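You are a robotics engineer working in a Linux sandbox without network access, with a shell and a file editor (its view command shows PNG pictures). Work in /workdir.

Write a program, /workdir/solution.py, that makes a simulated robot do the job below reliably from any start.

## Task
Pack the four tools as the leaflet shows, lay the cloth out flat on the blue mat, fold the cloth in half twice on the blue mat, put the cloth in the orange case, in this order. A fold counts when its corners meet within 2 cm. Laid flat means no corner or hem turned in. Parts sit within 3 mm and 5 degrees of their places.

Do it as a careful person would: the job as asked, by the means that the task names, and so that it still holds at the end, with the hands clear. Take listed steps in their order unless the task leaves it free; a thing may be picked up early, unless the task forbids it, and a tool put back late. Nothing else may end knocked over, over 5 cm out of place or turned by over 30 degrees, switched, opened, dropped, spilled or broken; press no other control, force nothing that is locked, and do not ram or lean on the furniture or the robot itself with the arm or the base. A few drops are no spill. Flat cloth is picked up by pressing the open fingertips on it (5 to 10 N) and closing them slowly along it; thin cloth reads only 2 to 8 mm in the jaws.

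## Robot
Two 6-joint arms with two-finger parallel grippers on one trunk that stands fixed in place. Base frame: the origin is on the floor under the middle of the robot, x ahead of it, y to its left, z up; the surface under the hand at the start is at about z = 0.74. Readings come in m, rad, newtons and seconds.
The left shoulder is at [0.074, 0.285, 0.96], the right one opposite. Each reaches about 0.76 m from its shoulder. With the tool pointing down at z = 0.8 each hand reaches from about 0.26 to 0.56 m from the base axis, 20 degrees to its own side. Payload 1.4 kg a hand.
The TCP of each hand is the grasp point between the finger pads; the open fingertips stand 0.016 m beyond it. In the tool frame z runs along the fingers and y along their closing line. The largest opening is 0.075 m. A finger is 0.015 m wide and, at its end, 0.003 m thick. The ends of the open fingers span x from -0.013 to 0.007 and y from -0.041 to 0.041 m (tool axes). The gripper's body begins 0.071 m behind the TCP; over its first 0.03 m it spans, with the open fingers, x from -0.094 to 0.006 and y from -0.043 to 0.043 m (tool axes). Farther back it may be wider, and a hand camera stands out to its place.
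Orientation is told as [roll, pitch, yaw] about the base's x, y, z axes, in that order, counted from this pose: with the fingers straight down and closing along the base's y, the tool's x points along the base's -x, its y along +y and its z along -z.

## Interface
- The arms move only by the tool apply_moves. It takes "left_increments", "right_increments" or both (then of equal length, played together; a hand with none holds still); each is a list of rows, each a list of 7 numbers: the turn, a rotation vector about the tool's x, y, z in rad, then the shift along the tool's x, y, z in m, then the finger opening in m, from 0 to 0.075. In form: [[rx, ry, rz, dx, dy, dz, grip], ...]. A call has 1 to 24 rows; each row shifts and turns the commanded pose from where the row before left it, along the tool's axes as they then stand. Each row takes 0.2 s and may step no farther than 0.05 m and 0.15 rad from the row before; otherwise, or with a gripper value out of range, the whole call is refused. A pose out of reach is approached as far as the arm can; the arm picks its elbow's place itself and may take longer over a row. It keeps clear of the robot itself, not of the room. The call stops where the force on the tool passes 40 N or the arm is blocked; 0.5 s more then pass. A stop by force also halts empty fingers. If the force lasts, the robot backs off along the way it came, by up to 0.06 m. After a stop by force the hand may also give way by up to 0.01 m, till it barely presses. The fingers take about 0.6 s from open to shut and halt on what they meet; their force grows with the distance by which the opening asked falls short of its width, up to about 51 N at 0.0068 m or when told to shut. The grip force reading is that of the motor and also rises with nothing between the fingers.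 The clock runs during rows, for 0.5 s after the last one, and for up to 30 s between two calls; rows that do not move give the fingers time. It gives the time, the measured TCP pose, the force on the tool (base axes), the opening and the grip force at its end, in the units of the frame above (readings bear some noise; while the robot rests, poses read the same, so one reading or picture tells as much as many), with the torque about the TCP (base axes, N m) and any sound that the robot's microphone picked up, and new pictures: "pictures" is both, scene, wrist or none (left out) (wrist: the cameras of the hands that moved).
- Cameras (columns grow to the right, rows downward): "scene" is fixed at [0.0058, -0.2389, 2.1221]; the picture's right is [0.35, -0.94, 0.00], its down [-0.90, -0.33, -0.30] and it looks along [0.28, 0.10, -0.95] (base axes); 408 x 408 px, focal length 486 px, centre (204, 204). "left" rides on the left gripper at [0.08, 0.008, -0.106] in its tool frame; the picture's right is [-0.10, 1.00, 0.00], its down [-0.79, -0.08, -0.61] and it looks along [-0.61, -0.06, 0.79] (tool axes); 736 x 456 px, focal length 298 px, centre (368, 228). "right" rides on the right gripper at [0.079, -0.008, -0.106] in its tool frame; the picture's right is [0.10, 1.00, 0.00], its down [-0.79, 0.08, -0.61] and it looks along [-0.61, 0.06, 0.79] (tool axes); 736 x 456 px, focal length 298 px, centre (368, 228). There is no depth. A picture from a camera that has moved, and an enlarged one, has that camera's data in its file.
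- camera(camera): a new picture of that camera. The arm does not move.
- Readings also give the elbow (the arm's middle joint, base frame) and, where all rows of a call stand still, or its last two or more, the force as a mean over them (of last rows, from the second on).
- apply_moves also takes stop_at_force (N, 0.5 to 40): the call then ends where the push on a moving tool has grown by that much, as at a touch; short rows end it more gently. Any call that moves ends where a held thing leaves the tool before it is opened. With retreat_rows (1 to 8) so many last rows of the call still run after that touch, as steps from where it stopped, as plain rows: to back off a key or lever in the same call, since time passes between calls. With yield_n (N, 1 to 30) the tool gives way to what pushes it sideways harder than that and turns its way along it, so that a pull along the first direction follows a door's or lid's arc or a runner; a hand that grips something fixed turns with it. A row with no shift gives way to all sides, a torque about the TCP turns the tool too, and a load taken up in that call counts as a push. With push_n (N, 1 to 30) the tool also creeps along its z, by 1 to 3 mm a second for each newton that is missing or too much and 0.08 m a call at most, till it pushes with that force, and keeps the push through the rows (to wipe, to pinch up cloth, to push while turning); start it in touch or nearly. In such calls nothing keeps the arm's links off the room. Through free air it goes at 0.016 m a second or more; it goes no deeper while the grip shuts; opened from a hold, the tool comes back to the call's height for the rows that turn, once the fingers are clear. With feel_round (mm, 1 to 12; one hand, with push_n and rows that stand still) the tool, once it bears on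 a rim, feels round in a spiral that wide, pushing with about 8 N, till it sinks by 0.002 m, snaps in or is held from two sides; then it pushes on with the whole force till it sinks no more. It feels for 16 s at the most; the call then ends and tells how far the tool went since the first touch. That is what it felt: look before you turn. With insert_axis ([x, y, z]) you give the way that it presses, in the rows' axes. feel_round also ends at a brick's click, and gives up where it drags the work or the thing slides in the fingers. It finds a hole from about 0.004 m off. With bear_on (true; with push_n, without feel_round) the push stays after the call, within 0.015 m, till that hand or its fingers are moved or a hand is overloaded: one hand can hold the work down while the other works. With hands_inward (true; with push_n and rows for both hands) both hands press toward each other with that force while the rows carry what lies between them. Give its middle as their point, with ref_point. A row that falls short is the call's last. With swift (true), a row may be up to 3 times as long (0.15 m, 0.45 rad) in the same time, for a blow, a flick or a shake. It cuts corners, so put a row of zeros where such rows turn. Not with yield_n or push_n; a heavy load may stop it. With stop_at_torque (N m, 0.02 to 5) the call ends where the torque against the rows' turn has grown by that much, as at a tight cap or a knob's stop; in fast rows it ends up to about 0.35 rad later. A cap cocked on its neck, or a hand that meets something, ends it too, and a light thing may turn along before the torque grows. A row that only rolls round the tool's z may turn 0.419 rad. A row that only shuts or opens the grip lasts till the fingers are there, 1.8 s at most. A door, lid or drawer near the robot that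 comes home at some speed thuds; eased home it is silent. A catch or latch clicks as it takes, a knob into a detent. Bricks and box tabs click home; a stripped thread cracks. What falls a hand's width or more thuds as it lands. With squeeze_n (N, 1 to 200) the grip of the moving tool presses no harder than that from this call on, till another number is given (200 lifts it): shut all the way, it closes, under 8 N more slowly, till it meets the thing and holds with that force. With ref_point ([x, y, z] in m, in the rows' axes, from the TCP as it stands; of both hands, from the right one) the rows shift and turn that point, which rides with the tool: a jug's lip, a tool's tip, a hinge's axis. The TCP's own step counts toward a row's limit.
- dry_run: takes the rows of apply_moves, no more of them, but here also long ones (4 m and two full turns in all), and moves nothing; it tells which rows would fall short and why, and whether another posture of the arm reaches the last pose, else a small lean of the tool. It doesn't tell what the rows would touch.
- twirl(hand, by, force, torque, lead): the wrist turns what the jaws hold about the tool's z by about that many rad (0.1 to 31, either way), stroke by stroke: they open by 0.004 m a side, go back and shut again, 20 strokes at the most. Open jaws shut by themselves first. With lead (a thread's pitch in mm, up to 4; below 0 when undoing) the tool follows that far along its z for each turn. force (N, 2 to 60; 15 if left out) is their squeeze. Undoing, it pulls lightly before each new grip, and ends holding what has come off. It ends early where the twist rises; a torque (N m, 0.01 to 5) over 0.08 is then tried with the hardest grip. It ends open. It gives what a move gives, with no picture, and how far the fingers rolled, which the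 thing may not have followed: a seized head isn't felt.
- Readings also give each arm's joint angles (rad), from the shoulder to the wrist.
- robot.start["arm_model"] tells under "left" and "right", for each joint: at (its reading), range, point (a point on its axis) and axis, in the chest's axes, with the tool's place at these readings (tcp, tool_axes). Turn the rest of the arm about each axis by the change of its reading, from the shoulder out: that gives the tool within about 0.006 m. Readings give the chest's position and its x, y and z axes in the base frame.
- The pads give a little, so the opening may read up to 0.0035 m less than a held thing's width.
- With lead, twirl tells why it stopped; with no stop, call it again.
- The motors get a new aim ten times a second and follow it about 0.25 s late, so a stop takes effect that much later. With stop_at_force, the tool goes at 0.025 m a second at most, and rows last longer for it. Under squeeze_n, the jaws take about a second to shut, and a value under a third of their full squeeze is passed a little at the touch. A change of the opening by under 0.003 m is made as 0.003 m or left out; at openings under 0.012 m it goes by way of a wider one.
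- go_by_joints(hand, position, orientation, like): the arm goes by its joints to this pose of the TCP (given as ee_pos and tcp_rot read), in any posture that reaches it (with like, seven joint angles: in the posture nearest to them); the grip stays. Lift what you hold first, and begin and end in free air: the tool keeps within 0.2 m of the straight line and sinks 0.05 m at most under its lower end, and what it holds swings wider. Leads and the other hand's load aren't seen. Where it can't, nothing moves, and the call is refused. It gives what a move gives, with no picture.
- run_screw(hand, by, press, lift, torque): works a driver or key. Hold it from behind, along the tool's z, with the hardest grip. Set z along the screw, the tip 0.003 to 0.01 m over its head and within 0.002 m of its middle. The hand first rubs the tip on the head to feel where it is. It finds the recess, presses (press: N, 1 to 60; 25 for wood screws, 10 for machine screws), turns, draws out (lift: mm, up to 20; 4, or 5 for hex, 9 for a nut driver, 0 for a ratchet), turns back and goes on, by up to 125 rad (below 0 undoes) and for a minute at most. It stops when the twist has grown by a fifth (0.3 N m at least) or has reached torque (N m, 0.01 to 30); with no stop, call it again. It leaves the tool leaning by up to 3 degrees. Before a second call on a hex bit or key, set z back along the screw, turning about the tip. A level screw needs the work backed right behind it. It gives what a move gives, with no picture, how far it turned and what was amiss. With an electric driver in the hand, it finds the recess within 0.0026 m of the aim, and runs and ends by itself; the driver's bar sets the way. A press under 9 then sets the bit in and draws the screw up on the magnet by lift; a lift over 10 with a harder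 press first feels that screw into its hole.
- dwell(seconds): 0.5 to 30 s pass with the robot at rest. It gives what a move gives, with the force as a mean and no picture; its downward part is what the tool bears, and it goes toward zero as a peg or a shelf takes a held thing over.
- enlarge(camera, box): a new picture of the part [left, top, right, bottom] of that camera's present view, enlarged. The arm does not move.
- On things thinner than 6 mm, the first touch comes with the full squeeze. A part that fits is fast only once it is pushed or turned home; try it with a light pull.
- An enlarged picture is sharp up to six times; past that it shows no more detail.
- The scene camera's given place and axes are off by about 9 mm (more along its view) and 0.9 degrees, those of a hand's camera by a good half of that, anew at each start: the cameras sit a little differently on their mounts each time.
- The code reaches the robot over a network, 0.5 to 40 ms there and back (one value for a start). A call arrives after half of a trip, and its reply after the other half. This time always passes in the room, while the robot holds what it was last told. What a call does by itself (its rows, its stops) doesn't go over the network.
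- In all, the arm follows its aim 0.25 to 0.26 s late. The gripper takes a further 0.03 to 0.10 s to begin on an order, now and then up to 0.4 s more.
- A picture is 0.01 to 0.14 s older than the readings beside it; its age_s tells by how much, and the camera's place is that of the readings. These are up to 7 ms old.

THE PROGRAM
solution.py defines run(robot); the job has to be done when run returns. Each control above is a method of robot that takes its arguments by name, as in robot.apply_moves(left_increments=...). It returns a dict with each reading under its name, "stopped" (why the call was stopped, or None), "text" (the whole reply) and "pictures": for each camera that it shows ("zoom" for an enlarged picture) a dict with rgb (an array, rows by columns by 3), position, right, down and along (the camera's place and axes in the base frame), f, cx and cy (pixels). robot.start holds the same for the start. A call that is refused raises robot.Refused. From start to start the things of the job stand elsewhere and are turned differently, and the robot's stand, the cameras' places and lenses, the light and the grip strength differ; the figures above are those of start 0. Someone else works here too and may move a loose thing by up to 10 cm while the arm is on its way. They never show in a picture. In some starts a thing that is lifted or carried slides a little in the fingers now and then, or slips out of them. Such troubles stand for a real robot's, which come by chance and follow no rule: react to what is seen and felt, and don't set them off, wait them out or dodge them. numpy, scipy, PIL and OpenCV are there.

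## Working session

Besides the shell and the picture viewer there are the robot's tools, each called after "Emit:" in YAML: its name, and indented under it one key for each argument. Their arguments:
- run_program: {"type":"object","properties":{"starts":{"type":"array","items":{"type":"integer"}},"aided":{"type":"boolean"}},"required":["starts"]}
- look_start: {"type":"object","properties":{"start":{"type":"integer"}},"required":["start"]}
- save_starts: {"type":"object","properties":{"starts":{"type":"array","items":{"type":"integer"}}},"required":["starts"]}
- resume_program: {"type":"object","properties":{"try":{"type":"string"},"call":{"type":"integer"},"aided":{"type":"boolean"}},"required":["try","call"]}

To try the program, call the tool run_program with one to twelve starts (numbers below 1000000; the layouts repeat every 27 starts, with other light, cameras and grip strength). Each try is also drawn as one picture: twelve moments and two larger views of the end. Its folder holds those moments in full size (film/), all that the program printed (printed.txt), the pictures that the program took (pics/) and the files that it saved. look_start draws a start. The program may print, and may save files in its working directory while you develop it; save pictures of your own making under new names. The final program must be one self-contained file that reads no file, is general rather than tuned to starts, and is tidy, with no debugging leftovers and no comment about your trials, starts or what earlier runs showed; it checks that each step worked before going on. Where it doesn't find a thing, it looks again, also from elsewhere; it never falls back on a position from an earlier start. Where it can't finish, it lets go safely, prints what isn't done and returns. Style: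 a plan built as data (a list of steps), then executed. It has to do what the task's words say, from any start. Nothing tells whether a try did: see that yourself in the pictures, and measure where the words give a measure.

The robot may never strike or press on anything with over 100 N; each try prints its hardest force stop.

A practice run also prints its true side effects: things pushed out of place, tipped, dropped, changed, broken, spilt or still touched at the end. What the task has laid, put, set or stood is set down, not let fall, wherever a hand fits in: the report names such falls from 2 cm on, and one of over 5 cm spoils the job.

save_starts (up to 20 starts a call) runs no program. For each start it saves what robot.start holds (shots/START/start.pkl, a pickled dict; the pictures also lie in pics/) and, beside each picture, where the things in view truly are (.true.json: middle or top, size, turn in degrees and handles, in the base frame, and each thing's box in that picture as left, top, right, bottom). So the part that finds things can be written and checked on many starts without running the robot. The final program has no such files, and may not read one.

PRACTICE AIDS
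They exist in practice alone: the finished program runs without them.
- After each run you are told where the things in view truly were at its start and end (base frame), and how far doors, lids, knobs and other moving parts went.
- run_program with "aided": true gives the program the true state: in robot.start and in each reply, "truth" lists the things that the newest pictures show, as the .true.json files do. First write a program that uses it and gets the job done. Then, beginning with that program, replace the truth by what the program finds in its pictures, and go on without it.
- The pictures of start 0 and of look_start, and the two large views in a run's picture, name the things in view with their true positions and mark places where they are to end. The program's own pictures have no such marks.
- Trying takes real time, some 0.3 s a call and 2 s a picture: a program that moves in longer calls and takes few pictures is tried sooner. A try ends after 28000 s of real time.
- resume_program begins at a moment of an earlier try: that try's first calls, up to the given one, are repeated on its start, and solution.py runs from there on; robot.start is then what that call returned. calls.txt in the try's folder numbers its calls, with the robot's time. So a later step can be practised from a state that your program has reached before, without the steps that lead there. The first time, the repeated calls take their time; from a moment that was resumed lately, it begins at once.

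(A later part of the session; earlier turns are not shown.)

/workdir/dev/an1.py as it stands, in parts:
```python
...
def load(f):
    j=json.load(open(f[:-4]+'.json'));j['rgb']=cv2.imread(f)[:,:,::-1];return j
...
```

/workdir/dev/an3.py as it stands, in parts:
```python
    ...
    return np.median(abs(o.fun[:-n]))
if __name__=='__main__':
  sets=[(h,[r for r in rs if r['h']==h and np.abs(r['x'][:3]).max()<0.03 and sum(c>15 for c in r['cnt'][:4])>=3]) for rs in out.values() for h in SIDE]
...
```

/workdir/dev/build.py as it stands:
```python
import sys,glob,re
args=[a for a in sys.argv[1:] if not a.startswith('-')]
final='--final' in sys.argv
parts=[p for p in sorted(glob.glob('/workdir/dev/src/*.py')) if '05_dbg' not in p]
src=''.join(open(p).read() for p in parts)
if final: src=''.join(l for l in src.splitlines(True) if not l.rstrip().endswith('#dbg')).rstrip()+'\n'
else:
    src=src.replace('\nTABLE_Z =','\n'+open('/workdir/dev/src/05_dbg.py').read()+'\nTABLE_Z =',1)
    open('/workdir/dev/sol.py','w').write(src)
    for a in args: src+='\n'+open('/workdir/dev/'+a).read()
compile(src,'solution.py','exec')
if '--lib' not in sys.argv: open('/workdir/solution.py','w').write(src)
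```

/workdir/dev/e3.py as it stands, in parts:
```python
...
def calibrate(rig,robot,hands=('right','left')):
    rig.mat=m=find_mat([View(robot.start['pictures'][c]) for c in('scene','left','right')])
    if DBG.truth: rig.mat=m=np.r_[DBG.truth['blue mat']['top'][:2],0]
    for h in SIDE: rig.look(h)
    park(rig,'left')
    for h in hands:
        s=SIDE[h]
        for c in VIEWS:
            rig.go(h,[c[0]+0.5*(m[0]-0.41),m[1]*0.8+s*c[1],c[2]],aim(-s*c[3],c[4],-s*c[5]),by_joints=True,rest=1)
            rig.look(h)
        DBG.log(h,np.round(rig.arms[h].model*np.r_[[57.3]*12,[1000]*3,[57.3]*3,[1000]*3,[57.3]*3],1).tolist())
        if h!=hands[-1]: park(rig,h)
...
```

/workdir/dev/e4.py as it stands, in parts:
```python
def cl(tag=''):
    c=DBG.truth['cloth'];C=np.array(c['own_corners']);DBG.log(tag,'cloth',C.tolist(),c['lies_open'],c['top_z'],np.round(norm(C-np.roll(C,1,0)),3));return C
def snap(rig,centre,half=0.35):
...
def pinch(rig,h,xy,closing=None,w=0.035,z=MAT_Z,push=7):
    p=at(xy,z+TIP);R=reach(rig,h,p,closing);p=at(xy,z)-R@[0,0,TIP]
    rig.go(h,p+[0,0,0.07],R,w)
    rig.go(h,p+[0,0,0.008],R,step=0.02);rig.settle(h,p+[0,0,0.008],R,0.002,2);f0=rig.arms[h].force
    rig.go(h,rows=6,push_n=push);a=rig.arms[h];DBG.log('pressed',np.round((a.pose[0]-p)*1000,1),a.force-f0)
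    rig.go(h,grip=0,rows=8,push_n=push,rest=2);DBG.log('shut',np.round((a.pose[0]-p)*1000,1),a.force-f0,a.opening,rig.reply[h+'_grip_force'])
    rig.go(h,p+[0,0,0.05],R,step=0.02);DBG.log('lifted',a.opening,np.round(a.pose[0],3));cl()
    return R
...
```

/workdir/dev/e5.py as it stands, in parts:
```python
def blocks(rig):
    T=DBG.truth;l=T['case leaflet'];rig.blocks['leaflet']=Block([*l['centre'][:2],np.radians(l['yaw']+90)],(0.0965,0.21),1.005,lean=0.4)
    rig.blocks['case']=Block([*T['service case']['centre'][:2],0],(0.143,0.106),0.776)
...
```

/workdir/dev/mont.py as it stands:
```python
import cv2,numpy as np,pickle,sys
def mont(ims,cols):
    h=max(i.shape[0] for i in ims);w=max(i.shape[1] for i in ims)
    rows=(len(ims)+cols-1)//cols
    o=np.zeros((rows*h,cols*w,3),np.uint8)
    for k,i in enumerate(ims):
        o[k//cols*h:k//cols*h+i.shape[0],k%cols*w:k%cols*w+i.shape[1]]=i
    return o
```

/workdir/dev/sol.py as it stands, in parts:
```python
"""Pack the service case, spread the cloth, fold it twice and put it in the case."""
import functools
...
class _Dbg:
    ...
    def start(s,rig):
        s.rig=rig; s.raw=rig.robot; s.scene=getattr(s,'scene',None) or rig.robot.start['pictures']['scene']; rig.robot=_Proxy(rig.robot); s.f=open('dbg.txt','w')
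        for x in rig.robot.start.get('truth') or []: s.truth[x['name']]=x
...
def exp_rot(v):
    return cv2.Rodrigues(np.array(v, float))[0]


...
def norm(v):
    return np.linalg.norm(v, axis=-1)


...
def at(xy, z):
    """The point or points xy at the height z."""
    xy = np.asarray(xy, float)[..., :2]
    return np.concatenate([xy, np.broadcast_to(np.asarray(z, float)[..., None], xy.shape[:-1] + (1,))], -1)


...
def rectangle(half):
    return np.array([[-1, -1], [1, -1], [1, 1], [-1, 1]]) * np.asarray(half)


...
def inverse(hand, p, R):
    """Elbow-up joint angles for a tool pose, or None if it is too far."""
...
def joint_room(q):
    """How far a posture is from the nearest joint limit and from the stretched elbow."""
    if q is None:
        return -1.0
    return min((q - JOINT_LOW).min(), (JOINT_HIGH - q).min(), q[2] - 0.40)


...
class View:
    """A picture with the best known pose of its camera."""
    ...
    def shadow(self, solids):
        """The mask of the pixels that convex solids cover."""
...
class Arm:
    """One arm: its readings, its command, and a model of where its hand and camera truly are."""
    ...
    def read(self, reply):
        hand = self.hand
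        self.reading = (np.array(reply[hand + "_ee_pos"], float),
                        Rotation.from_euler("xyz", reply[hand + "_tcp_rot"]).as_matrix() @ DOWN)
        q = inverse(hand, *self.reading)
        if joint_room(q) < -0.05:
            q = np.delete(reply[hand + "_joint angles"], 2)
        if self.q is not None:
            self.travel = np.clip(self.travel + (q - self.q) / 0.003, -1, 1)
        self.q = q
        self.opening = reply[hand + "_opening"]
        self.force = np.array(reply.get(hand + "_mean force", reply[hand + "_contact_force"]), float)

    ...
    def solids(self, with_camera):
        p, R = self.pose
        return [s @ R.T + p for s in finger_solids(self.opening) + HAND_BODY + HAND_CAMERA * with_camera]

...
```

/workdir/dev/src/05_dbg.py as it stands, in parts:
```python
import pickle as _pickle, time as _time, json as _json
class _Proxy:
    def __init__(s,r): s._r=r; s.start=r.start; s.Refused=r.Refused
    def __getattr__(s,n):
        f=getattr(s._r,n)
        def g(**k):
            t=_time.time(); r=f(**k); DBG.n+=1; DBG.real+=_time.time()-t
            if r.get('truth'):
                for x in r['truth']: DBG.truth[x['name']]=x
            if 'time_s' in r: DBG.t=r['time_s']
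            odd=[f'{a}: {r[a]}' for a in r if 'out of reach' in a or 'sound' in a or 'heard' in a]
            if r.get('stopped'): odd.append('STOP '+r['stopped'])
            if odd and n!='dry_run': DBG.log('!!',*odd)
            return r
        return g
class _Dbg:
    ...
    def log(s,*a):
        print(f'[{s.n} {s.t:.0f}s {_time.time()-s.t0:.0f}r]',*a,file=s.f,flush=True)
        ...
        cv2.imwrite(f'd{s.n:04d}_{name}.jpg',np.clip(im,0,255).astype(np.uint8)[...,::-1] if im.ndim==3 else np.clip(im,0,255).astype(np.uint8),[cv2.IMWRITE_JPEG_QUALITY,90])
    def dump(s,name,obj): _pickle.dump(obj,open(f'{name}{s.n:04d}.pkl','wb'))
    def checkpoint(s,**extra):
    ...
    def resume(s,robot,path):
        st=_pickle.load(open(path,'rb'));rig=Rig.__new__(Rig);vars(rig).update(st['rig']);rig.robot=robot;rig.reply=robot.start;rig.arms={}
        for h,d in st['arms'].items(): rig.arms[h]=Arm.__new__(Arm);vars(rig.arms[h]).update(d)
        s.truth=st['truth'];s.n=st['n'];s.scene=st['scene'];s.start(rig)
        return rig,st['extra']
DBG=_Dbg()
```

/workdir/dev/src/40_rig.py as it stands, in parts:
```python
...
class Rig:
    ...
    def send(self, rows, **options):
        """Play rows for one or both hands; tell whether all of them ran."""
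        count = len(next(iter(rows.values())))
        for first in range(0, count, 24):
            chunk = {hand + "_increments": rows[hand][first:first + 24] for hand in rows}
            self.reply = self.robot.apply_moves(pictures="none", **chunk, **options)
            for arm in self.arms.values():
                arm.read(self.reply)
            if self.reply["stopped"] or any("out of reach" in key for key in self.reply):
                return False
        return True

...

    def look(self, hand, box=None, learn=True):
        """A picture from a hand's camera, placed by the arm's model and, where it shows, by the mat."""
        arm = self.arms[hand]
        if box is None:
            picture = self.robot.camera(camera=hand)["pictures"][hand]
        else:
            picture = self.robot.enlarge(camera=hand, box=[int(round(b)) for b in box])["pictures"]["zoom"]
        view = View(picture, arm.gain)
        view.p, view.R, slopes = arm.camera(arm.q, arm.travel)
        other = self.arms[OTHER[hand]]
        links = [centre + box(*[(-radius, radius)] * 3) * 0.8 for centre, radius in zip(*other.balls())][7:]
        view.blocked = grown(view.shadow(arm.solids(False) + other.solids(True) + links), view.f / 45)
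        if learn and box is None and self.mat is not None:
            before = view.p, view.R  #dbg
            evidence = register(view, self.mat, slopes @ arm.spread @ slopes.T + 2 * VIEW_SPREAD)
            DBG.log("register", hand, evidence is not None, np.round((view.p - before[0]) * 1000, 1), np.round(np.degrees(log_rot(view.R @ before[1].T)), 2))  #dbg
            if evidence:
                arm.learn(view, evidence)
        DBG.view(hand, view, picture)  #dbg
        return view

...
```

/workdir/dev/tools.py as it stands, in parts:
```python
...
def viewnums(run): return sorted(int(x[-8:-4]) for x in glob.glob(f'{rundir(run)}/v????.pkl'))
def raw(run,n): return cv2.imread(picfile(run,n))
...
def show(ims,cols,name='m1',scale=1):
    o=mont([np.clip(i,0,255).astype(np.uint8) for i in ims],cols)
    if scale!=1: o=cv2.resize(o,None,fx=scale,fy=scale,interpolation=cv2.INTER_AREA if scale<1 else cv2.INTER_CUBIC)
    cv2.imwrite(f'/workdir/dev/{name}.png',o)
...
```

```bash
cd /workdir/dev; python - <<'E'
p='/workdir/dev/src/40_rig.py';s=open(p).read()
s=s.replace("def look(self, hand, box=None, learn=True)","def look(self, hand, window=None, learn=True)").replace("if box is None:","if window is None:").replace("for b in box]","for b in window]").replace("learn and box is None","learn and window is None")
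open(p,'w').write(s)
E
cat > mock.py <<'E'
"""Kinematic stand-in: perfect tracking, flat-shaded pictures. Only for catching slips in the code."""
import sys,os,pickle,glob,json,runpy,time,copy
import numpy as np,cv2
from scipy.spatial.transform import Rotation
import sol as S
def truths(n):
    T={}
    for f in glob.glob(f'/workdir/shots/{n}/pics/*.true.json'):
        j=json.load(open(f));j=j if isinstance(j,list) else j.get('things',j)
        for x in j: T[x['name']]=x
    m=T['blue mat']['top']
    T.setdefault('case leaflet',dict(name='case leaflet',centre=[m[0]+0.34,m[1],0.87],yaw=-90))
    T.setdefault('service case',dict(name='service case',centre=[m[0]-0.035,m[1]-0.335,0.758],yaw=-90))
    return T
class Refused(Exception): pass
class Mock:
    Refused=Refused
    def __init__(s,n,aided=True):
        s.start=pickle.load(open(f'/workdir/shots/{n}/start.pkl','rb'));s.T=truths(n);s.t=0;s.aided=aided
        s.arm={h:S.Arm(h,s.start) for h in S.SIDE};s.cmd={h:s.arm[h].reading for h in S.SIDE};s.w={h:0.075 for h in S.SIDE};s.extra=None
        if aided: s.start['truth']=list(s.T.values())
    def reply(s):
        r=dict(stopped=None,time_s=s.t,text='',pictures={})
        if s.aided: r['truth']=list(s.T.values())
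        for h,(p,R) in s.cmd.items():
            q=S.inverse(h,p,R)
            r.update({h+'_ee_pos':list(p),h+'_tcp_rot':list(Rotation.from_matrix(R@S.DOWN).as_euler('xyz')),h+'_contact_force':[0,0,0],h+'_opening':max(s.w[h],0.002),h+'_grip_force':0,h+'_wrist_torque':[0,0,0],h+'_joint angles':list(np.insert(q,2,0))})
        return r
    def apply_moves(s,left_increments=None,right_increments=None,**k):
        if left_increments and right_increments: assert len(left_increments)==len(right_increments)
        f=3 if k.get('swift') else 1
        for h,rows in(('left',left_increments),('right',right_increments)):
            if rows is None: continue
            assert 1<=len(rows)<=24;json.dumps(rows);json.dumps(k)
            for r in rows:
                assert S.norm(np.array(r[:3]))<=0.15*f and S.norm(np.array(r[3:6]))<=0.05*f and 0<=r[6]<=0.075,r
                p,R=s.cmd[h];s.cmd[h]=(p+R@r[3:6],R@S.exp_rot(r[:3]));s.w[h]=r[6]
                if S.joint_room(S.inverse(h,*s.cmd[h]))<-0.01: print('MOCK: out of reach',h,np.round(s.cmd[h][0],3))
        s.t+=0.5+0.2*len(left_increments or right_increments)
        return s.reply()
    def dwell(s,seconds): s.t+=seconds;return s.reply()
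    def render(s,h,win=None):
        if h=='scene': return s.start['pictures']['scene']
        a=s.arm[h];a.read(s.reply());p,R,_=a.camera(a.q,a.travel);f,cx,cy=297.6,368,228
        if win is not None: k=736/(win[2]-win[0]);f,cx,cy=f*k,(cx-win[0])*k,(cy-win[1])*k
        pic=dict(rgb=np.full((456,736,3),150,np.uint8),f=f,cx=cx,cy=cy,position=p,right=R[:,0],down=R[:,1],along=R[:,2]);v=S.View(pic,1.0);im=pic['rgb']
        im[v.shadow([S.at(S.rectangle(S.MAT_HALF)+s.T['blue mat']['top'][:2],S.MAT_Z)])]=(40,90,160)
        if 'cloth' in s.T: im[v.shadow([np.array(s.T['cloth']['own_corners'])])]=(200,180,40)
        if s.extra: s.extra(v,im)
        im[v.shadow(a.solids(False))]=50
        return pic
    def camera(s,camera): return dict(pictures={camera:s.render(camera)})
    def enlarge(s,camera,box): return dict(pictures={'zoom':s.render(camera,box)})
if __name__=='__main__':
    os.makedirs('/tmp/mock',exist_ok=True);os.chdir('/tmp/mock')
    for n in sys.argv[1:]:
        for f in glob.glob('/tmp/mock/*'): os.remove(f)
        t=time.time();m=Mock(int(n));runpy.run_path('/workdir/solution.py')['run'](m);print(n,'sim',round(m.t),'cpu',round(time.time()-t))
E
python build.py e3.py e4.py e5.py; python mock.py 2 3 9 16 21 23 2>&1 | tail -30
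```

```text
Traceback (most recent call last):
  File "/workdir/dev/mock.py", line 58, in <module>
    t=time.time();m=Mock(int(n));runpy.run_path('/workdir/solution.py')['run'](m);print(n,'sim',round(m.t),'cpu',round(time.time()-t))
                                 ~~~~~~~~~~~~~~~~~~~~~~~~~~~~~~~~~~~~~~~~~~~~~^^^
  File "/workdir/solution.py", line 872, in run
    DBG.checkpoint()
    ~~~~~~~~~~~~~~^^
  File "/workdir/solution.py", line 42, in checkpoint
    _pickle.dump(st,open(f'state{s.n:04d}.pkl','wb')); s.log('checkpoint',s.n,*extra)
    ~~~~~~~~~~~~^^^^^^^^^^^^^^^^^^^^^^^^^^^^^^^^^^^^^
_pickle.PicklingError: Can't pickle <class '<run_path>.Block'>: import of module '<run_path>' failed
```

```bash
cd /workdir/dev; python - <<'E'
p='/workdir/dev/src/05_dbg.py';s=open(p).read()
s=s.replace("class _Proxy:","""def _freeze(o):
    if isinstance(o,dict): return {k:_freeze(v) for k,v in o.items()}
    if type(o) in(list,tuple): return type(o)(_freeze(v) for v in o)
    if globals().get(type(o).__name__) is type(o) and hasattr(o,'__dict__'): return {'__cls__':type(o).__name__,**_freeze(vars(o))}
    return o
def _thaw(o):
    if isinstance(o,dict):
        d={k:_thaw(v) for k,v in o.items()}
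        if '__cls__' in d:
            c=globals()[d.pop('__cls__')];x=c.__new__(c);vars(x).update(d);return x
        return d
    if type(o) in(list,tuple): return type(o)(_thaw(v) for v in o)
    return o
class _Proxy:""")
s=s.replace("_pickle.dump(st,open","_pickle.dump(_freeze(st),open").replace("st=_pickle.load(open(path,'rb'))","st=_thaw(_pickle.load(open(path,'rb')))").replace("_pickle.dump(obj,open","_pickle.dump(_freeze(obj),open")
s+='''def _guard(f):
    def run(robot):
        try: f(robot)
        except Exception as e:
            import traceback;DBG.log(traceback.format_exc());print('EXC',repr(e)[:100],[x.lineno for x in traceback.extract_tb(e.__traceback__)])
    return run
'''
open(p,'w').write(s)
p='/workdir/dev/build.py';s=open(p).read()
s=s.replace("compile(src","if not final and '--lib' not in sys.argv: src+='\\nrun=_guard(run)\\n'\ncompile(src")
open(p,'w').write(s)
E
python build.py e3.py e4.py e5.py; python mock.py 2 3 9 16 21 23 2>&1 | tail -30; tail -5 /tmp/mock/dbg.txt
```

```text
EXC Trouble('no grasp') [65, 907, 872, 870]
2 sim 80 cpu 2
EXC Trouble('no grasp') [65, 907, 872, 870]
3 sim 80 cpu 1
EXC Trouble('no grasp') [65, 907, 872, 870]
9 sim 80 cpu 2
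EXC Trouble('no grasp') [65, 907, 872, 870]
16 sim 79 cpu 1
EXC Trouble('no grasp') [65, 907, 872, 870]
21 sim 79 cpu 1
EXC Trouble('no grasp') [65, 907, 872, 870]
23 sim 77 cpu 1
        ~~~~~~~~~~^^^^^^^^^^^^^^^^^^^^^^^^^^
  File "/workdir/solution.py", line 870, in grasp_pose
    raise Trouble('no grasp')
<run_path>.Trouble: no grasp
```

```bash
cd /workdir/dev; python - <<'E'
p='/workdir/dev/mock.py';s=open(p).read()
s=s.replace("        s.t+=0.5+","""        if s.w['left']==0 and 'cloth' in s.T and s.cmd['left'][0][2]>1.1:
            m=s.T['blue mat']['top'];s.T['cloth']=dict(s.T['cloth'],centre=m,own_corners=S.at(S.rectangle([0.1,0.1])+m[:2],0.745).tolist())
        s.t+=0.5+""")
open(p,'w').write(s)
E
python mock.py 2 3 9 16 21 23 2>&1 | tail -30; grep travel /tmp/mock/dbg.txt
```

```text
2 sim 108 cpu 2
3 sim 109 cpu 2
9 sim 110 cpu 2
16 sim 108 cpu 2
21 sim 109 cpu 2
23 sim 109 cpu 2
[28 38s 1r] travel left 12 0.142 0.015
[30 40s 1r] travel left 18 0.049 0.015
[32 42s 1r] travel left 35 0.056 0.015
[40 55s 1r] travel right 15 0.154 0.015
[42 59s 1r] travel right 23 0.06 0.015
[50 73s 1r] travel right 20 0.125 0.015
[52 75s 1r] travel right 11 0.036 0.015
[54 77s 2r] travel right 53 0.005 0.005
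[76 106s 2r] travel right 25 0.022 0.015
```

Emit:
run_program:
  starts: [2,3,9,16,21,23]
  aided: true

```text
start 2: the program ran to its end; ended at 116 s after 80 calls; force stops 0; side effects: none; picture: runs/011_start2/film.png
truly, at the start (base frame, m): screen spray middle [0.632, -0.193, 0.793], turned 69.0 degrees; module puller middle [0.444, -0.443, 0.772], turned 116.0 degrees; dusting brush middle [0.7, -0.346, 0.785], turned -54.0 degrees; pocket torch middle [0.633, -0.304, 0.782], turned 54.0 degrees; cloth middle [0.461, 0.434, 0.763], its own corners [[0.353, 0.464, 0.741], [0.417, 0.401, 0.74], [0.546, 0.362, 0.741], [0.45, 0.505, 0.741]], 22% lying open; blue mat top [0.41, 0.06, 0.742], turned -90.0 degrees; orange case top [0.338, -0.275, 0.744], turned -90.0 degrees; service case middle [0.375, -0.275, 0.758], turned -90.0 degrees; brush holder middle [0.57, -0.245, 0.749], turned -90.0 degrees
truly, at the end (base frame, m): screen spray middle [0.632, -0.193, 0.793], turned 69.0 degrees; module puller middle [0.444, -0.443, 0.772], turned 116.0 degrees; dusting brush middle [0.7, -0.346, 0.785], turned -54.0 degrees; pocket torch middle [0.633, -0.304, 0.782], turned 54.0 degrees; cloth middle [0.342, 0.004, 0.751], its own corners [[0.229, 0.187, 0.753], [0.447, 0.077, 0.743], [0.462, -0.115, 0.743], [0.422, -0.01, 0.746]], 41% lying open; blue mat top [0.41, 0.06, 0.742], turned -90.0 degrees; orange case top [0.338, -0.275, 0.744], turned -90.0 degrees; scrap tray middle [0.43, 0.645, 0.755], turned -90.0 degrees

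start 3: the program ran to its end; ended at 119 s after 81 calls; force stops 0; side effects: none; picture: runs/011_start3/film.png
truly, at the start (base frame, m): screen spray middle [0.679, -0.375, 0.793], turned 37.0 degrees; module puller middle [0.414, -0.425, 0.772], turned -51.0 degrees; dusting brush middle [0.527, -0.386, 0.785], turned 127.0 degrees; pocket torch middle [0.65, -0.131, 0.782], turned -123.0 degrees; cloth middle [0.403, 0.462, 0.76], its own corners [[0.29, 0.493, 0.741], [0.358, 0.43, 0.741], [0.481, 0.432, 0.741], [0.425, 0.594, 0.751]], 25% lying open; blue mat top [0.36, 0.11, 0.742], turned -90.0 degrees; orange case top [0.288, -0.225, 0.744], turned -90.0 degrees; service case middle [0.325, -0.225, 0.758], turned -90.0 degrees; brush holder middle [0.52, -0.195, 0.749], turned -90.0 degrees
truly, at the end (base frame, m): screen spray middle [0.679, -0.375, 0.793], turned 37.0 degrees; module puller middle [0.414, -0.425, 0.772], turned -51.0 degrees; dusting brush middle [0.527, -0.386, 0.785], turned 127.0 degrees; pocket torch middle [0.65, -0.131, 0.782], turned -123.0 degrees; cloth middle [0.362, 0.249, 0.753], its own corners [[0.173, 0.221, 0.771], [0.414, 0.353, 0.773], [0.357, 0.171, 0.743], [0.457, 0.225, 0.774]], 31% lying open; blue mat top [0.36, 0.11, 0.742], turned -90.0 degrees; orange case top [0.288, -0.225, 0.744], turned -90.0 degrees; scrap tray middle [0.38, 0.695, 0.755], turned -90.0 degrees; service case middle [0.325, -0.225, 0.758], turned -90.0 degrees

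start 9: the program ran to its end; ended at 89 s after 55 calls; force stops 0; side effects: screen cloth is still touched; picture: runs/011_start9/film.png
truly, at the start (base frame, m): screen spray middle [0.583, -0.278, 0.793], turned 96.0 degrees; module puller middle [0.432, -0.398, 0.772], turned -124.0 degrees; dusting brush middle [0.714, -0.212, 0.785], turned -136.0 degrees; pocket torch middle [0.6, -0.183, 0.782], turned 84.0 degrees; cloth middle [0.366, 0.474, 0.759], its own corners [[0.238, 0.457, 0.745], [0.308, 0.434, 0.741], [0.449, 0.408, 0.741], [0.386, 0.531, 0.763]], 28% lying open; blue mat top [0.36, 0.11, 0.742], turned -90.0 degrees; orange case top [0.288, -0.225, 0.744], turned -90.0 degrees; service case middle [0.325, -0.225, 0.758], turned -90.0 degrees; brush holder middle [0.52, -0.195, 0.749], turned -90.0 degrees; case leaflet middle [0.701, 0.152, 0.873], turned -91.0 degrees
truly, at the end (base frame, m): screen spray middle [0.583, -0.278, 0.793], turned 96.0 degrees; module puller middle [0.432, -0.398, 0.772], turned -124.0 degrees; dusting brush middle [0.714, -0.212, 0.785], turned -136.0 degrees; pocket torch middle [0.6, -0.183, 0.782], turned 84.0 degrees; cloth middle [0.367, 0.475, 0.757], its own corners [[0.241, 0.453, 0.741], [0.308, 0.434, 0.741], [0.449, 0.408, 0.741], [0.387, 0.533, 0.761]], 28% lying open; blue mat top [0.36, 0.11, 0.742], turned -90.0 degrees; service case middle [0.325, -0.225, 0.758], turned -90.0 degrees; scrap tray middle [0.38, 0.695, 0.755], turned -90.0 degrees; brush holder middle [0.52, -0.195, 0.749], turned -90.0 degrees; case leaflet middle [0.701, 0.152, 0.873], turned -91.0 degrees
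EXC Trouble('no grasp') [65, 907, 872, 870]

start 16: the program ran to its end; ended at 77 s after 55 calls; force stops 0; side effects: screen cloth is still touched; picture: runs/011_start16/film.png
truly, at the start (base frame, m): screen spray middle [0.737, -0.293, 0.793], turned 53.0 degrees; module puller middle [0.635, -0.436, 0.772], turned -113.0 degrees; dusting brush middle [0.446, -0.508, 0.785], turned 60.0 degrees; pocket torch middle [0.631, -0.22, 0.782], turned 152.0 degrees; cloth middle [0.391, 0.344, 0.758], its own corners [[0.288, 0.414, 0.746], [0.319, 0.346, 0.742], [0.405, 0.233, 0.744], [0.478, 0.361, 0.78]], 26% lying open; blue mat top [0.41, 0.01, 0.742], turned -90.0 degrees; orange case top [0.338, -0.325, 0.744], turned -90.0 degrees; service case middle [0.375, -0.325, 0.758], turned -90.0 degrees; brush holder middle [0.57, -0.295, 0.749], turned -90.0 degrees
truly, at the end (base frame, m): screen spray middle [0.737, -0.293, 0.793], turned 53.0 degrees; module puller middle [0.635, -0.436, 0.772], turned -113.0 degrees; dusting brush middle [0.446, -0.508, 0.785], turned 60.0 degrees; pocket torch middle [0.631, -0.22, 0.782], turned 152.0 degrees; cloth middle [0.391, 0.347, 0.757], its own corners [[0.289, 0.414, 0.746], [0.319, 0.346, 0.742], [0.396, 0.233, 0.741], [0.484, 0.361, 0.779]], 25% lying open; blue mat top [0.41, 0.01, 0.742], turned -90.0 degrees; scrap tray middle [0.43, 0.595, 0.755], turned -90.0 degrees; service case middle [0.375, -0.325, 0.758], turned -90.0 degrees; brush holder middle [0.57, -0.295, 0.749], turned -90.0 degrees
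EXC Trouble('no grasp') [65, 907, 872, 870]

start 21: the program ran to its end; ended at 74 s after 55 calls; force stops 0; side effects: screen cloth is still touched; picture: runs/011_start21/film.png
truly, at the start (base frame, m): screen spray middle [0.677, -0.191, 0.793], turned -82.0 degrees; module puller middle [0.771, -0.362, 0.772], turned -9.0 degrees; dusting brush middle [0.511, -0.464, 0.785], turned 25.0 degrees; pocket torch middle [0.724, -0.267, 0.782], turned -36.0 degrees; cloth middle [0.405, 0.409, 0.759], its own corners [[0.278, 0.442, 0.745], [0.349, 0.39, 0.741], [0.469, 0.353, 0.741], [0.425, 0.484, 0.752]], 26% lying open; blue mat top [0.46, 0.06, 0.742], turned -90.0 degrees; orange case top [0.388, -0.275, 0.744], turned -90.0 degrees; service case middle [0.425, -0.275, 0.758], turned -90.0 degrees; brush holder middle [0.62, -0.245, 0.749], turned -90.0 degrees
truly, at the end (base frame, m): screen spray middle [0.677, -0.191, 0.793], turned -82.0 degrees; module puller middle [0.771, -0.362, 0.772], turned -9.0 degrees; dusting brush middle [0.511, -0.464, 0.785], turned 25.0 degrees; pocket torch middle [0.724, -0.267, 0.782], turned -36.0 degrees; cloth middle [0.406, 0.41, 0.758], its own corners [[0.278, 0.442, 0.745], [0.349, 0.39, 0.741], [0.469, 0.353, 0.741], [0.426, 0.483, 0.752]], 26% lying open; blue mat top [0.46, 0.06, 0.742], turned -90.0 degrees; orange case top [0.388, -0.275, 0.744], turned -90.0 degrees; scrap tray middle [0.48, 0.645, 0.755], turned -90.0 degrees; service case middle [0.425, -0.275, 0.758], turned -90.0 degrees; brush holder middle [0.62, -0.245, 0.749], turned -90.0 degrees
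EXC Trouble('no grasp') [65, 907, 872, 870]

start 23: the program ran to its end; ended at 82 s after 55 calls; force stops 0; side effects: screen cloth is still touched; picture: runs/011_start23/film.png
truly, at the start (base frame, m): screen spray middle [0.633, -0.362, 0.793], turned 127.0 degrees; module puller middle [0.416, -0.48, 0.772], turned -17.0 degrees; dusting brush middle [0.629, -0.458, 0.785], turned 120.0 degrees; pocket torch middle [0.555, -0.366, 0.782], turned 77.0 degrees; cloth middle [0.424, 0.349, 0.757], its own corners [[0.296, 0.376, 0.742], [0.36, 0.335, 0.741], [0.488, 0.299, 0.741], [0.553, 0.45, 0.741]], 32% lying open; blue mat top [0.36, 0.01, 0.742], turned -90.0 degrees; orange case top [0.288, -0.325, 0.744], turned -90.0 degrees; service case middle [0.325, -0.325, 0.758], turned -90.0 degrees; brush holder middle [0.52, -0.295, 0.749], turned -90.0 degrees
truly, at the end (base frame, m): screen spray middle [0.633, -0.362, 0.793], turned 127.0 degrees; module puller middle [0.416, -0.48, 0.772], turned -17.0 degrees; dusting brush middle [0.629, -0.458, 0.785], turned 120.0 degrees; pocket torch middle [0.555, -0.366, 0.782], turned 77.0 degrees; cloth middle [0.423, 0.353, 0.755], its own corners [[0.295, 0.378, 0.744], [0.36, 0.339, 0.74], [0.488, 0.299, 0.741], [0.553, 0.452, 0.741]], 31% lying open; blue mat top [0.36, 0.01, 0.742], turned -90.0 degrees; orange case top [0.288, -0.325, 0.744], turned -90.0 degrees; scrap tray middle [0.38, 0.595, 0.755], turned -90.0 degrees; case leaflet middle [0.708, 0.09, 0.873], turned -91.0 degrees
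EXC Trouble('no grasp') [65, 907, 872, 870]
```

```bash
cd /workdir/runs; for s in 9 16 21 23; do echo == $s; grep -E "corner|pressed|shut|lifted|!!" 011_start$s/dbg.txt | cut -c1-160; done; for s in 2 3; do echo == $s; sed -n '/checkpoint/,$p' 011_start$s/dbg.txt | grep -vE "register|travel|settle|viewp" | cut -c1-200; done
```

```text
== 9
[32 42s 55r] corner 0
[36 50s 68r] pressed [-0.  -0.6  2.5] [-1.34 -1.42  5.46] [ 0.69 -0.72  0.  ]
[37 57s 88r] shut [4.2 2.9 2.4] [-1.82 -0.72  8.12] 0.0
[38 58s 91r] lifted 0.0 [0.249 0.455 0.786]
== 16
[31 43s 55r] !! left hand out of reach, approached as far as the arm can: row 4 (row 4: the arm would meet the robot's body; short by 0.032 m and 0.122 rad)
[32 43s 56r] corner 0
[33 44s 58r] !! left hand out of reach, approached as far as the arm can: row 1 (row 1: the arm would meet the robot's body; short by 0.006 m and 0.122 rad)
[34 45s 59r] !! left hand out of reach, approached as far as the arm can: row 1 (row 1: the arm would meet the robot's body; short by 0.014 m and 0.14 rad)
[35 46s 59r] !! left hand out of reach, approached as far as the arm can: row 1 (row 1: the arm would meet the robot's body; short by 0.01 m and 0.105 rad)
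[36 47s 60r] !! left hand out of reach, approached as far as the arm can: row 1 (row 1: the arm would meet the robot's body; short by 0.0 m and 0.0 rad)
[36 47s 60r] pressed [-117.2  -39.8  215.3] [-1.2  0.3 -1.3] [ 0.73 -0.68  0.  ]
[37 48s 61r] !! left hand out of reach, approached as far as the arm can: row 1 (row 1: the arm would meet the robot's body; short by 0.0 m and 0.0 rad)
[37 48s 61r] shut [-115.6  -39.6  213.3] [-1.4  1.6  0.3] 0.023
[38 48s 63r] !! left hand out of reach, approached as far as the arm can: row 1 (row 1: the arm would meet the robot's body; short by 0.011 m and 0.14 rad)
[38 48s 63r] lifted 0.0 [0.186 0.365 0.969]
== 21
[32 42s 54r] corner 0
[33 43s 56r] !! left hand out of reach, approached as far as the arm can: row 3 (row 3: the arm would meet the robot's body; short by 0.004 m and 0.122 rad)
[34 44s 57r] !! left hand out of reach, approached as far as the arm can: row 1 (row 1: the arm would meet the robot's body; short by 0.013 m and 0.14 rad)
[35 44s 58r] !! left hand out of reach, approached as far as the arm can: row 1 (row 1: the arm would meet the robot's body; short by 0.009 m and 0.105 rad)
[36 45s 59r] !! left hand out of reach, approached as far as the arm can: row 1 (row 1: the arm would meet the robot's body; short by 0.0 m and 0.0 rad)
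[36 45s 59r] pressed [-101.4  -52.9  182.4] [-0.7 -0.4 -0.4] [ 0.84 -0.54  0.  ]
[37 46s 60r] !! left hand out of reach, approached as far as the arm can: row 1 (row 1: the arm would meet the robot's body; short by 0.0 m and 0.0 rad)
[37 46s 60r] shut [-101.4  -52.9  182.8] [ 1.3  0.1 -1. ] 0.0235
[38 47s 62r] !! left hand out of reach, approached as far as the arm can: row 1 (row 1: the arm would meet the robot's body; short by 0.011 m and 0.14 rad)
[38 47s 62r] lifted 0.0 [0.192 0.385 0.939]
== 23
[31 43s 55r] !! left hand out of reach, approached as far as the arm can: row 4 (row 4: the arm would meet the robot's body; short by 0.016 m and 0.052 rad)
[32 43s 57r] corner 3
[36 49s 66r] pressed [-0.5 -1.8  2.1] [ 1.68 -0.68  2.78] [-0.78 -0.61 -0.16]
[37 53s 73r] shut [ 2.6 -1.1  1.9] [ 3.07 -0.2   6.74] 0.0
[38 54s 76r] lifted 0.0 [0.537 0.436 0.763]
[54 82s 117r] !! right hand out of reach, approached as far as the arm can: row 6 (row 6: the arm would meet the robot's body; short by 0.042 m and 0.07 rad)
== 2
[28 38s 51r] checkpoint 28
[28 38s 51r]  cloth [[0.353, 0.464, 0.741], [0.417, 0.401, 0.74], [0.546, 0.362, 0.741], [0.45, 0.505, 0.741]] 0.22 0.817 [0.105 0.09  0.135 0.172]
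[32 44s 60r] corner 0
[36 50s 72r] pressed [ 0.7 -0.4  1.4] [-1.22 -2.22  3.19] [ 0.83 -0.55  0.  ]
[37 53s 79r] shut [2.7 0.3 1. ] [-2.39 -2.27  7.23] 0.0015
[38 54s 82r] lifted 0.0015 [0.365 0.457 0.782]
[38 54s 82r]  cloth [[0.35, 0.464, 0.766], [0.417, 0.401, 0.74], [0.546, 0.362, 0.741], [0.45, 0.505, 0.741]] 0.22 0.816 [0.111 0.096 0.135 0.172]
[41 61s 110r] hang cloth [[0.44, 0.175, 1.186], [0.421, 0.151, 0.907], [0.323, 0.199, 0.781], [0.366, 0.156, 0.914]] 0.11 1.188 [0.283 0.281 0.167 0.146]
[50 80s 161r] laid cloth [[0.405, 0.372, 0.75], [0.423, 0.099, 0.743], [0.306, 0.034, 0.743], [0.416, 0.125, 0.745]] 0.29 0.791 [0.247 0.274 0.134 0.143]
[55 85s 175r] checkpoint 55 k
[55 85s 175r] second 1
[58 90s 191r] pressed [1.9 0.9 3.2] [2.11 2.25 1.91] [-0.47  0.88  0.  ]
[59 93s 204r] shut [-0.1  3.5  1.9] [2.72 1.89 5.98] 0.0019
[60 94s 209r] lifted 0.0015 [0.408 0.105 0.771]
[60 94s 209r]  cloth [[0.406, 0.372, 0.75], [0.425, 0.099, 0.743], [0.314, 0.039, 0.744], [0.416, 0.13, 0.744]] 0.29 0.786 [0.242 0.274 0.126 0.137]
[63 100s 232r] two cloth [[0.562, 0.164, 1.103], [0.545, 0.038, 0.87], [0.593, 0.03, 0.94], [0.555, -0.034, 0.938]] 0.13 1.106 [0.258 0.265 0.085 0.074]
[65 101s 236r] 0.13 [(array([ 4.4, -4.4,  3.8]), 0.0015, array([0.54 , 0.174, 1.103])), (array([0.6, 4.2, 1.9]), 0.0015, array([ 0.536, -0.05 ,  1.101]))]
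[65 101s 236r]  cloth [[0.562, 0.166, 1.101], [0.555, 0.043, 0.878], [0.574, 0.016, 0.937], [0.547, -0.041, 0.941]] 0.14 1.104 [0.262 0.255 0.068 0.063]
[66 102s 238r] 0.14 [(array([ 2.1, -3.6,  0.6]), 0.0015, array([0.54 , 0.179, 1.105])), (array([-1.5,  2.7, -1.8]), 0.0019, array([ 0.535, -0.054,  1.107]))]
[66 102s 238r]  cloth [[0.562, 0.171, 1.104], [0.55, 0.045, 0.885], [0.577, 0.005, 0.941], [0.54, -0.04, 0.947]] 0.14 1.107 [0.264 0.253 0.074 0.059]
[67 103s 241r] 0.15 [(array([-1. , -4.7,  0.3]), 0.0015, array([0.541, 0.184, 1.108])), (array([ 0.1,  4.2, -0.1]), 0.0019, array([ 0.535, -0.056,  1.102]))]
[67 103s 241r]  cloth [[0.563, 0.176, 1.107], [0.545, 0.046, 0.884], [0.587, 0.002, 0.936], [0.539, -0.029, 0.942]] 0.14 1.109 [0.264 0.259 0.08  0.057]
[70 103s 244r] checkpoint 70 k j
[71 104s 247r]  cloth [[0.582, 0.171, 1.049], [0.57, 0.044, 0.828], [0.608, 0.002, 0.878], [0.549, -0.033, 0.887]] 0.14 1.053 [0.263 0.255 0.076 0.069]
[72 106s 252r]  cloth [[0.484, 0.171, 0.906], [0.494, 0.039, 0.743], [0.526, -0.043, 0.743], [0.437, -0.016, 0.757]] 0.15 0.927 [0.244 0.21  0.088 0.094]
[73 108s 258r]  cloth [[0.384, 0.169, 0.804], [0.489, 0.042, 0.743], [0.522, -0.093, 0.756], [0.437, -0.011, 0.743]] 0.28 0.825 [0.197 0.176 0.14  0.119]
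[74 109s 263r]  cloth [[0.315, 0.166, 0.747], [0.451, 0.072, 0.749], [0.469, -0.1, 0.746], [0.429, -0.002, 0.746]] 0.35 0.78 [0.203 0.165 0.173 0.106]
[76 112s 272r] released cloth [[0.229, 0.187, 0.753], [0.447, 0.077, 0.743], [0.462, -0.115, 0.743], [0.422, -0.01, 0.746]] 0.41 0.777 [0.276 0.244 0.193 0.112]
[80 116s 278r] checkpoint 80
== 3
[28 38s 48r] checkpoint 28
[28 38s 48r]  cloth [[0.29, 0.493, 0.741], [0.358, 0.43, 0.741], [0.481, 0.432, 0.741], [0.425, 0.594, 0.751]] 0.25 0.803 [0.169 0.093 0.123 0.172]
[32 43s 54r] corner 0
[36 50s 66r] pressed [-0.1  0.1  2.3] [-1.04 -1.01  4.07] [ 0.91 -0.41  0.  ]
[37 54s 76r] shut [2.9 3.3 2. ] [-1.7  -0.98  7.53] 0.0016
[38 55s 80r] lifted 0.0016 [0.301 0.484 0.783]
[38 55s 80r]  cloth [[0.279, 0.49, 0.775], [0.357, 0.431, 0.741], [0.481, 0.432, 0.741], [0.426, 0.594, 0.751]] 0.24 0.803 [0.182 0.104 0.124 0.171]
[41 62s 109r] hang cloth [[0.441, 0.227, 1.192], [0.442, 0.216, 0.913], [0.367, 0.206, 0.782], [0.361, 0.2, 0.91]] 0.09 1.192 [0.294 0.279 0.151 0.128]
[50 81s 158r] laid cloth [[0.358, 0.424, 0.758], [0.381, 0.208, 0.743], [0.276, 0.046, 0.743], [0.369, 0.128, 0.769]] 0.3 0.803 [0.296 0.218 0.193 0.127]
[55 86s 175r] checkpoint 55 k
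[55 86s 175r] second 3
[59 93s 192r] pressed [-0.8 -0.6  2.8] [-1.   -1.62  2.97] [-0.72  0.69  0.  ]
[60 96s 202r] !! STOP stopped in row 5 (right hand): the held thing left the tool; the commanded pose is now the measured one
[60 96s 202r] shut [2.8 6.  5.1] [-2.24 -3.43  5.01] 0.0041
[61 97s 205r] lifted 0.0 [0.354 0.136 0.792]
[61 97s 205r]  cloth [[0.358, 0.424, 0.758], [0.381, 0.208, 0.743], [0.274, 0.047, 0.743], [0.378, 0.125, 0.753]] 0.3 0.803 [0.3   0.218 0.193 0.13 ]
[64 103s 222r] two cloth [[0.516, 0.231, 1.115], [0.507, 0.231, 0.83], [0.35, 0.165, 0.743], [0.474, 0.152, 0.839]] 0.11 1.115 [0.29  0.285 0.191 0.157]
[66 104s 226r] 0.13 [(array([ 0.2, -0.6,  0. ]), 0.0016, array([0.497, 0.24 , 1.111])), (array([-2.2, -0.2, -1.4]), 0.0, array([ 0.488, -0.017,  1.122]))]
[66 104s 226r]  cloth [[0.515, 0.236, 1.114], [0.507, 0.236, 0.83], [0.35, 0.165, 0.743], [0.464, 0.162, 0.838]] 0.11 1.114 [0.29  0.284 0.193 0.148]
[67 105s 229r] 0.14 [(array([ 3.7, -0.3,  1.9]), 0.0016, array([0.496, 0.25 , 1.109])), (array([4. , 2.8, 2.2]), 0.0, array([ 0.489, -0.028,  1.114]))]
[67 105s 229r]  cloth [[0.514, 0.246, 1.111], [0.505, 0.254, 0.827], [0.35, 0.165, 0.743], [0.493, 0.171, 0.835]] 0.11 1.111 [0.287 0.284 0.197 0.17 ]
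[68 106s 231r] 0.15 [(array([-4.3,  1.3, -4. ]), 0.0016, array([0.495, 0.257, 1.111])), (array([1.1, 0.9, 0.7]), 0.0, array([ 0.487, -0.037,  1.116]))]
[68 106s 231r]  cloth [[0.513, 0.256, 1.114], [0.504, 0.264, 0.831], [0.358, 0.168, 0.743], [0.495, 0.181, 0.839]] 0.12 1.114 [0.286 0.283 0.196 0.168]
[71 106s 234r] checkpoint 71 k j
[72 107s 237r]  cloth [[0.533, 0.249, 1.051], [0.528, 0.269, 0.774], [0.357, 0.172, 0.743], [0.545, 0.195, 0.78]] 0.14 1.053 [0.277 0.278 0.199 0.193]
[73 109s 243r]  cloth [[0.431, 0.245, 0.913], [0.476, 0.28, 0.749], [0.358, 0.171, 0.744], [0.503, 0.227, 0.752]] 0.19 0.93 [0.177 0.174 0.161 0.156]
[74 110s 248r]  cloth [[0.33, 0.24, 0.817], [0.469, 0.306, 0.754], [0.358, 0.171, 0.744], [0.497, 0.227, 0.76]] 0.26 0.833 [0.177 0.166 0.175 0.151]
[75 112s 256r]  cloth [[0.255, 0.236, 0.754], [0.409, 0.353, 0.778], [0.357, 0.171, 0.743], [0.457, 0.225, 0.774]] 0.29 0.791 [0.203 0.195 0.192 0.118]
[77 114s 266r] released cloth [[0.173, 0.221, 0.771], [0.414, 0.353, 0.773], [0.357, 0.171, 0.743], [0.457, 0.225, 0.774]] 0.31 0.788 [0.284 0.275 0.193 0.118]
[79 119s 271r] !! right hand out of reach, approached as far as the arm can: row 8 (row 8: the arm would meet the robot's body; short by 0.009 m and 0.07 rad)
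[81 119s 272r] checkpoint 81
```

```bash
cd /workdir/dev; python -c "
from tools import *
ims=[]
for r in ('011_start2','011_start3'):
    ns=viewnums(r);print(ns)
    ims.append([cv2.resize(raw(r,n),(736,456)) if raw(r,n).shape[1]==736 else cv2.copyMakeBorder(cv2.resize(raw(r,n),(456,456)),0,0,0,280,0) for n in ns if n>29])
a,b=ims
show([a[0],a[2],a[3],a[4],a[6],a[7]],2,'m1');show([b[0],b[2],b[3],b[4],b[6],b[7]],2,'m2')
"
```

```text
[1, 2, 5, 7, 9, 11, 13, 15, 18, 20, 22, 24, 26, 28, 30, 32, 39, 43, 45, 51, 53, 55]
[1, 2, 5, 7, 9, 11, 13, 15, 18, 20, 22, 24, 26, 28, 30, 32, 39, 43, 45, 51, 53, 55, 62, 65, 69, 70, 71, 80, 81]
```

```bash
cd /workdir/dev; sed -i "s|^def rundir(r):.*|def rundir(r): return r if r.startswith('/') else '/workdir/runs/'+r.replace('_s','_start').replace('starttart','start')|" tools.py; cat >> tools.py <<'E'
def fit(im,w=736,h=456):
    s=min(w/im.shape[1],h/im.shape[0]);im=cv2.resize(im,None,fx=s,fy=s,interpolation=cv2.INTER_AREA if s<1 else cv2.INTER_CUBIC)
    return cv2.copyMakeBorder(im,0,max(0,h-im.shape[0]),0,max(0,w-im.shape[1]),0)[:h,:w]
E
python -c "
from tools import *
ims=[]
for r in ('011_start2','011_start3'):
    ns=viewnums(r);print(ns)
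    ims.append([fit(raw(r,n)) for n in ns if n>29])
a,b=ims
show([a[0],a[2],a[3],a[4],a[6],a[7]],2,'m1');show([b[0],b[2],b[3],b[4],b[6],b[7]],2,'m2')
"
```

```text
[1, 2, 5, 7, 9, 11, 13, 15, 18, 20, 22, 24, 26, 28, 30, 32, 39, 43, 45, 51, 53, 55, 61, 64, 68, 69, 70, 79, 80]
[1, 2, 5, 7, 9, 11, 13, 15, 18, 20, 22, 24, 26, 28, 30, 32, 39, 43, 45, 51, 53, 55, 62, 65, 69, 70, 71, 80, 81]
```

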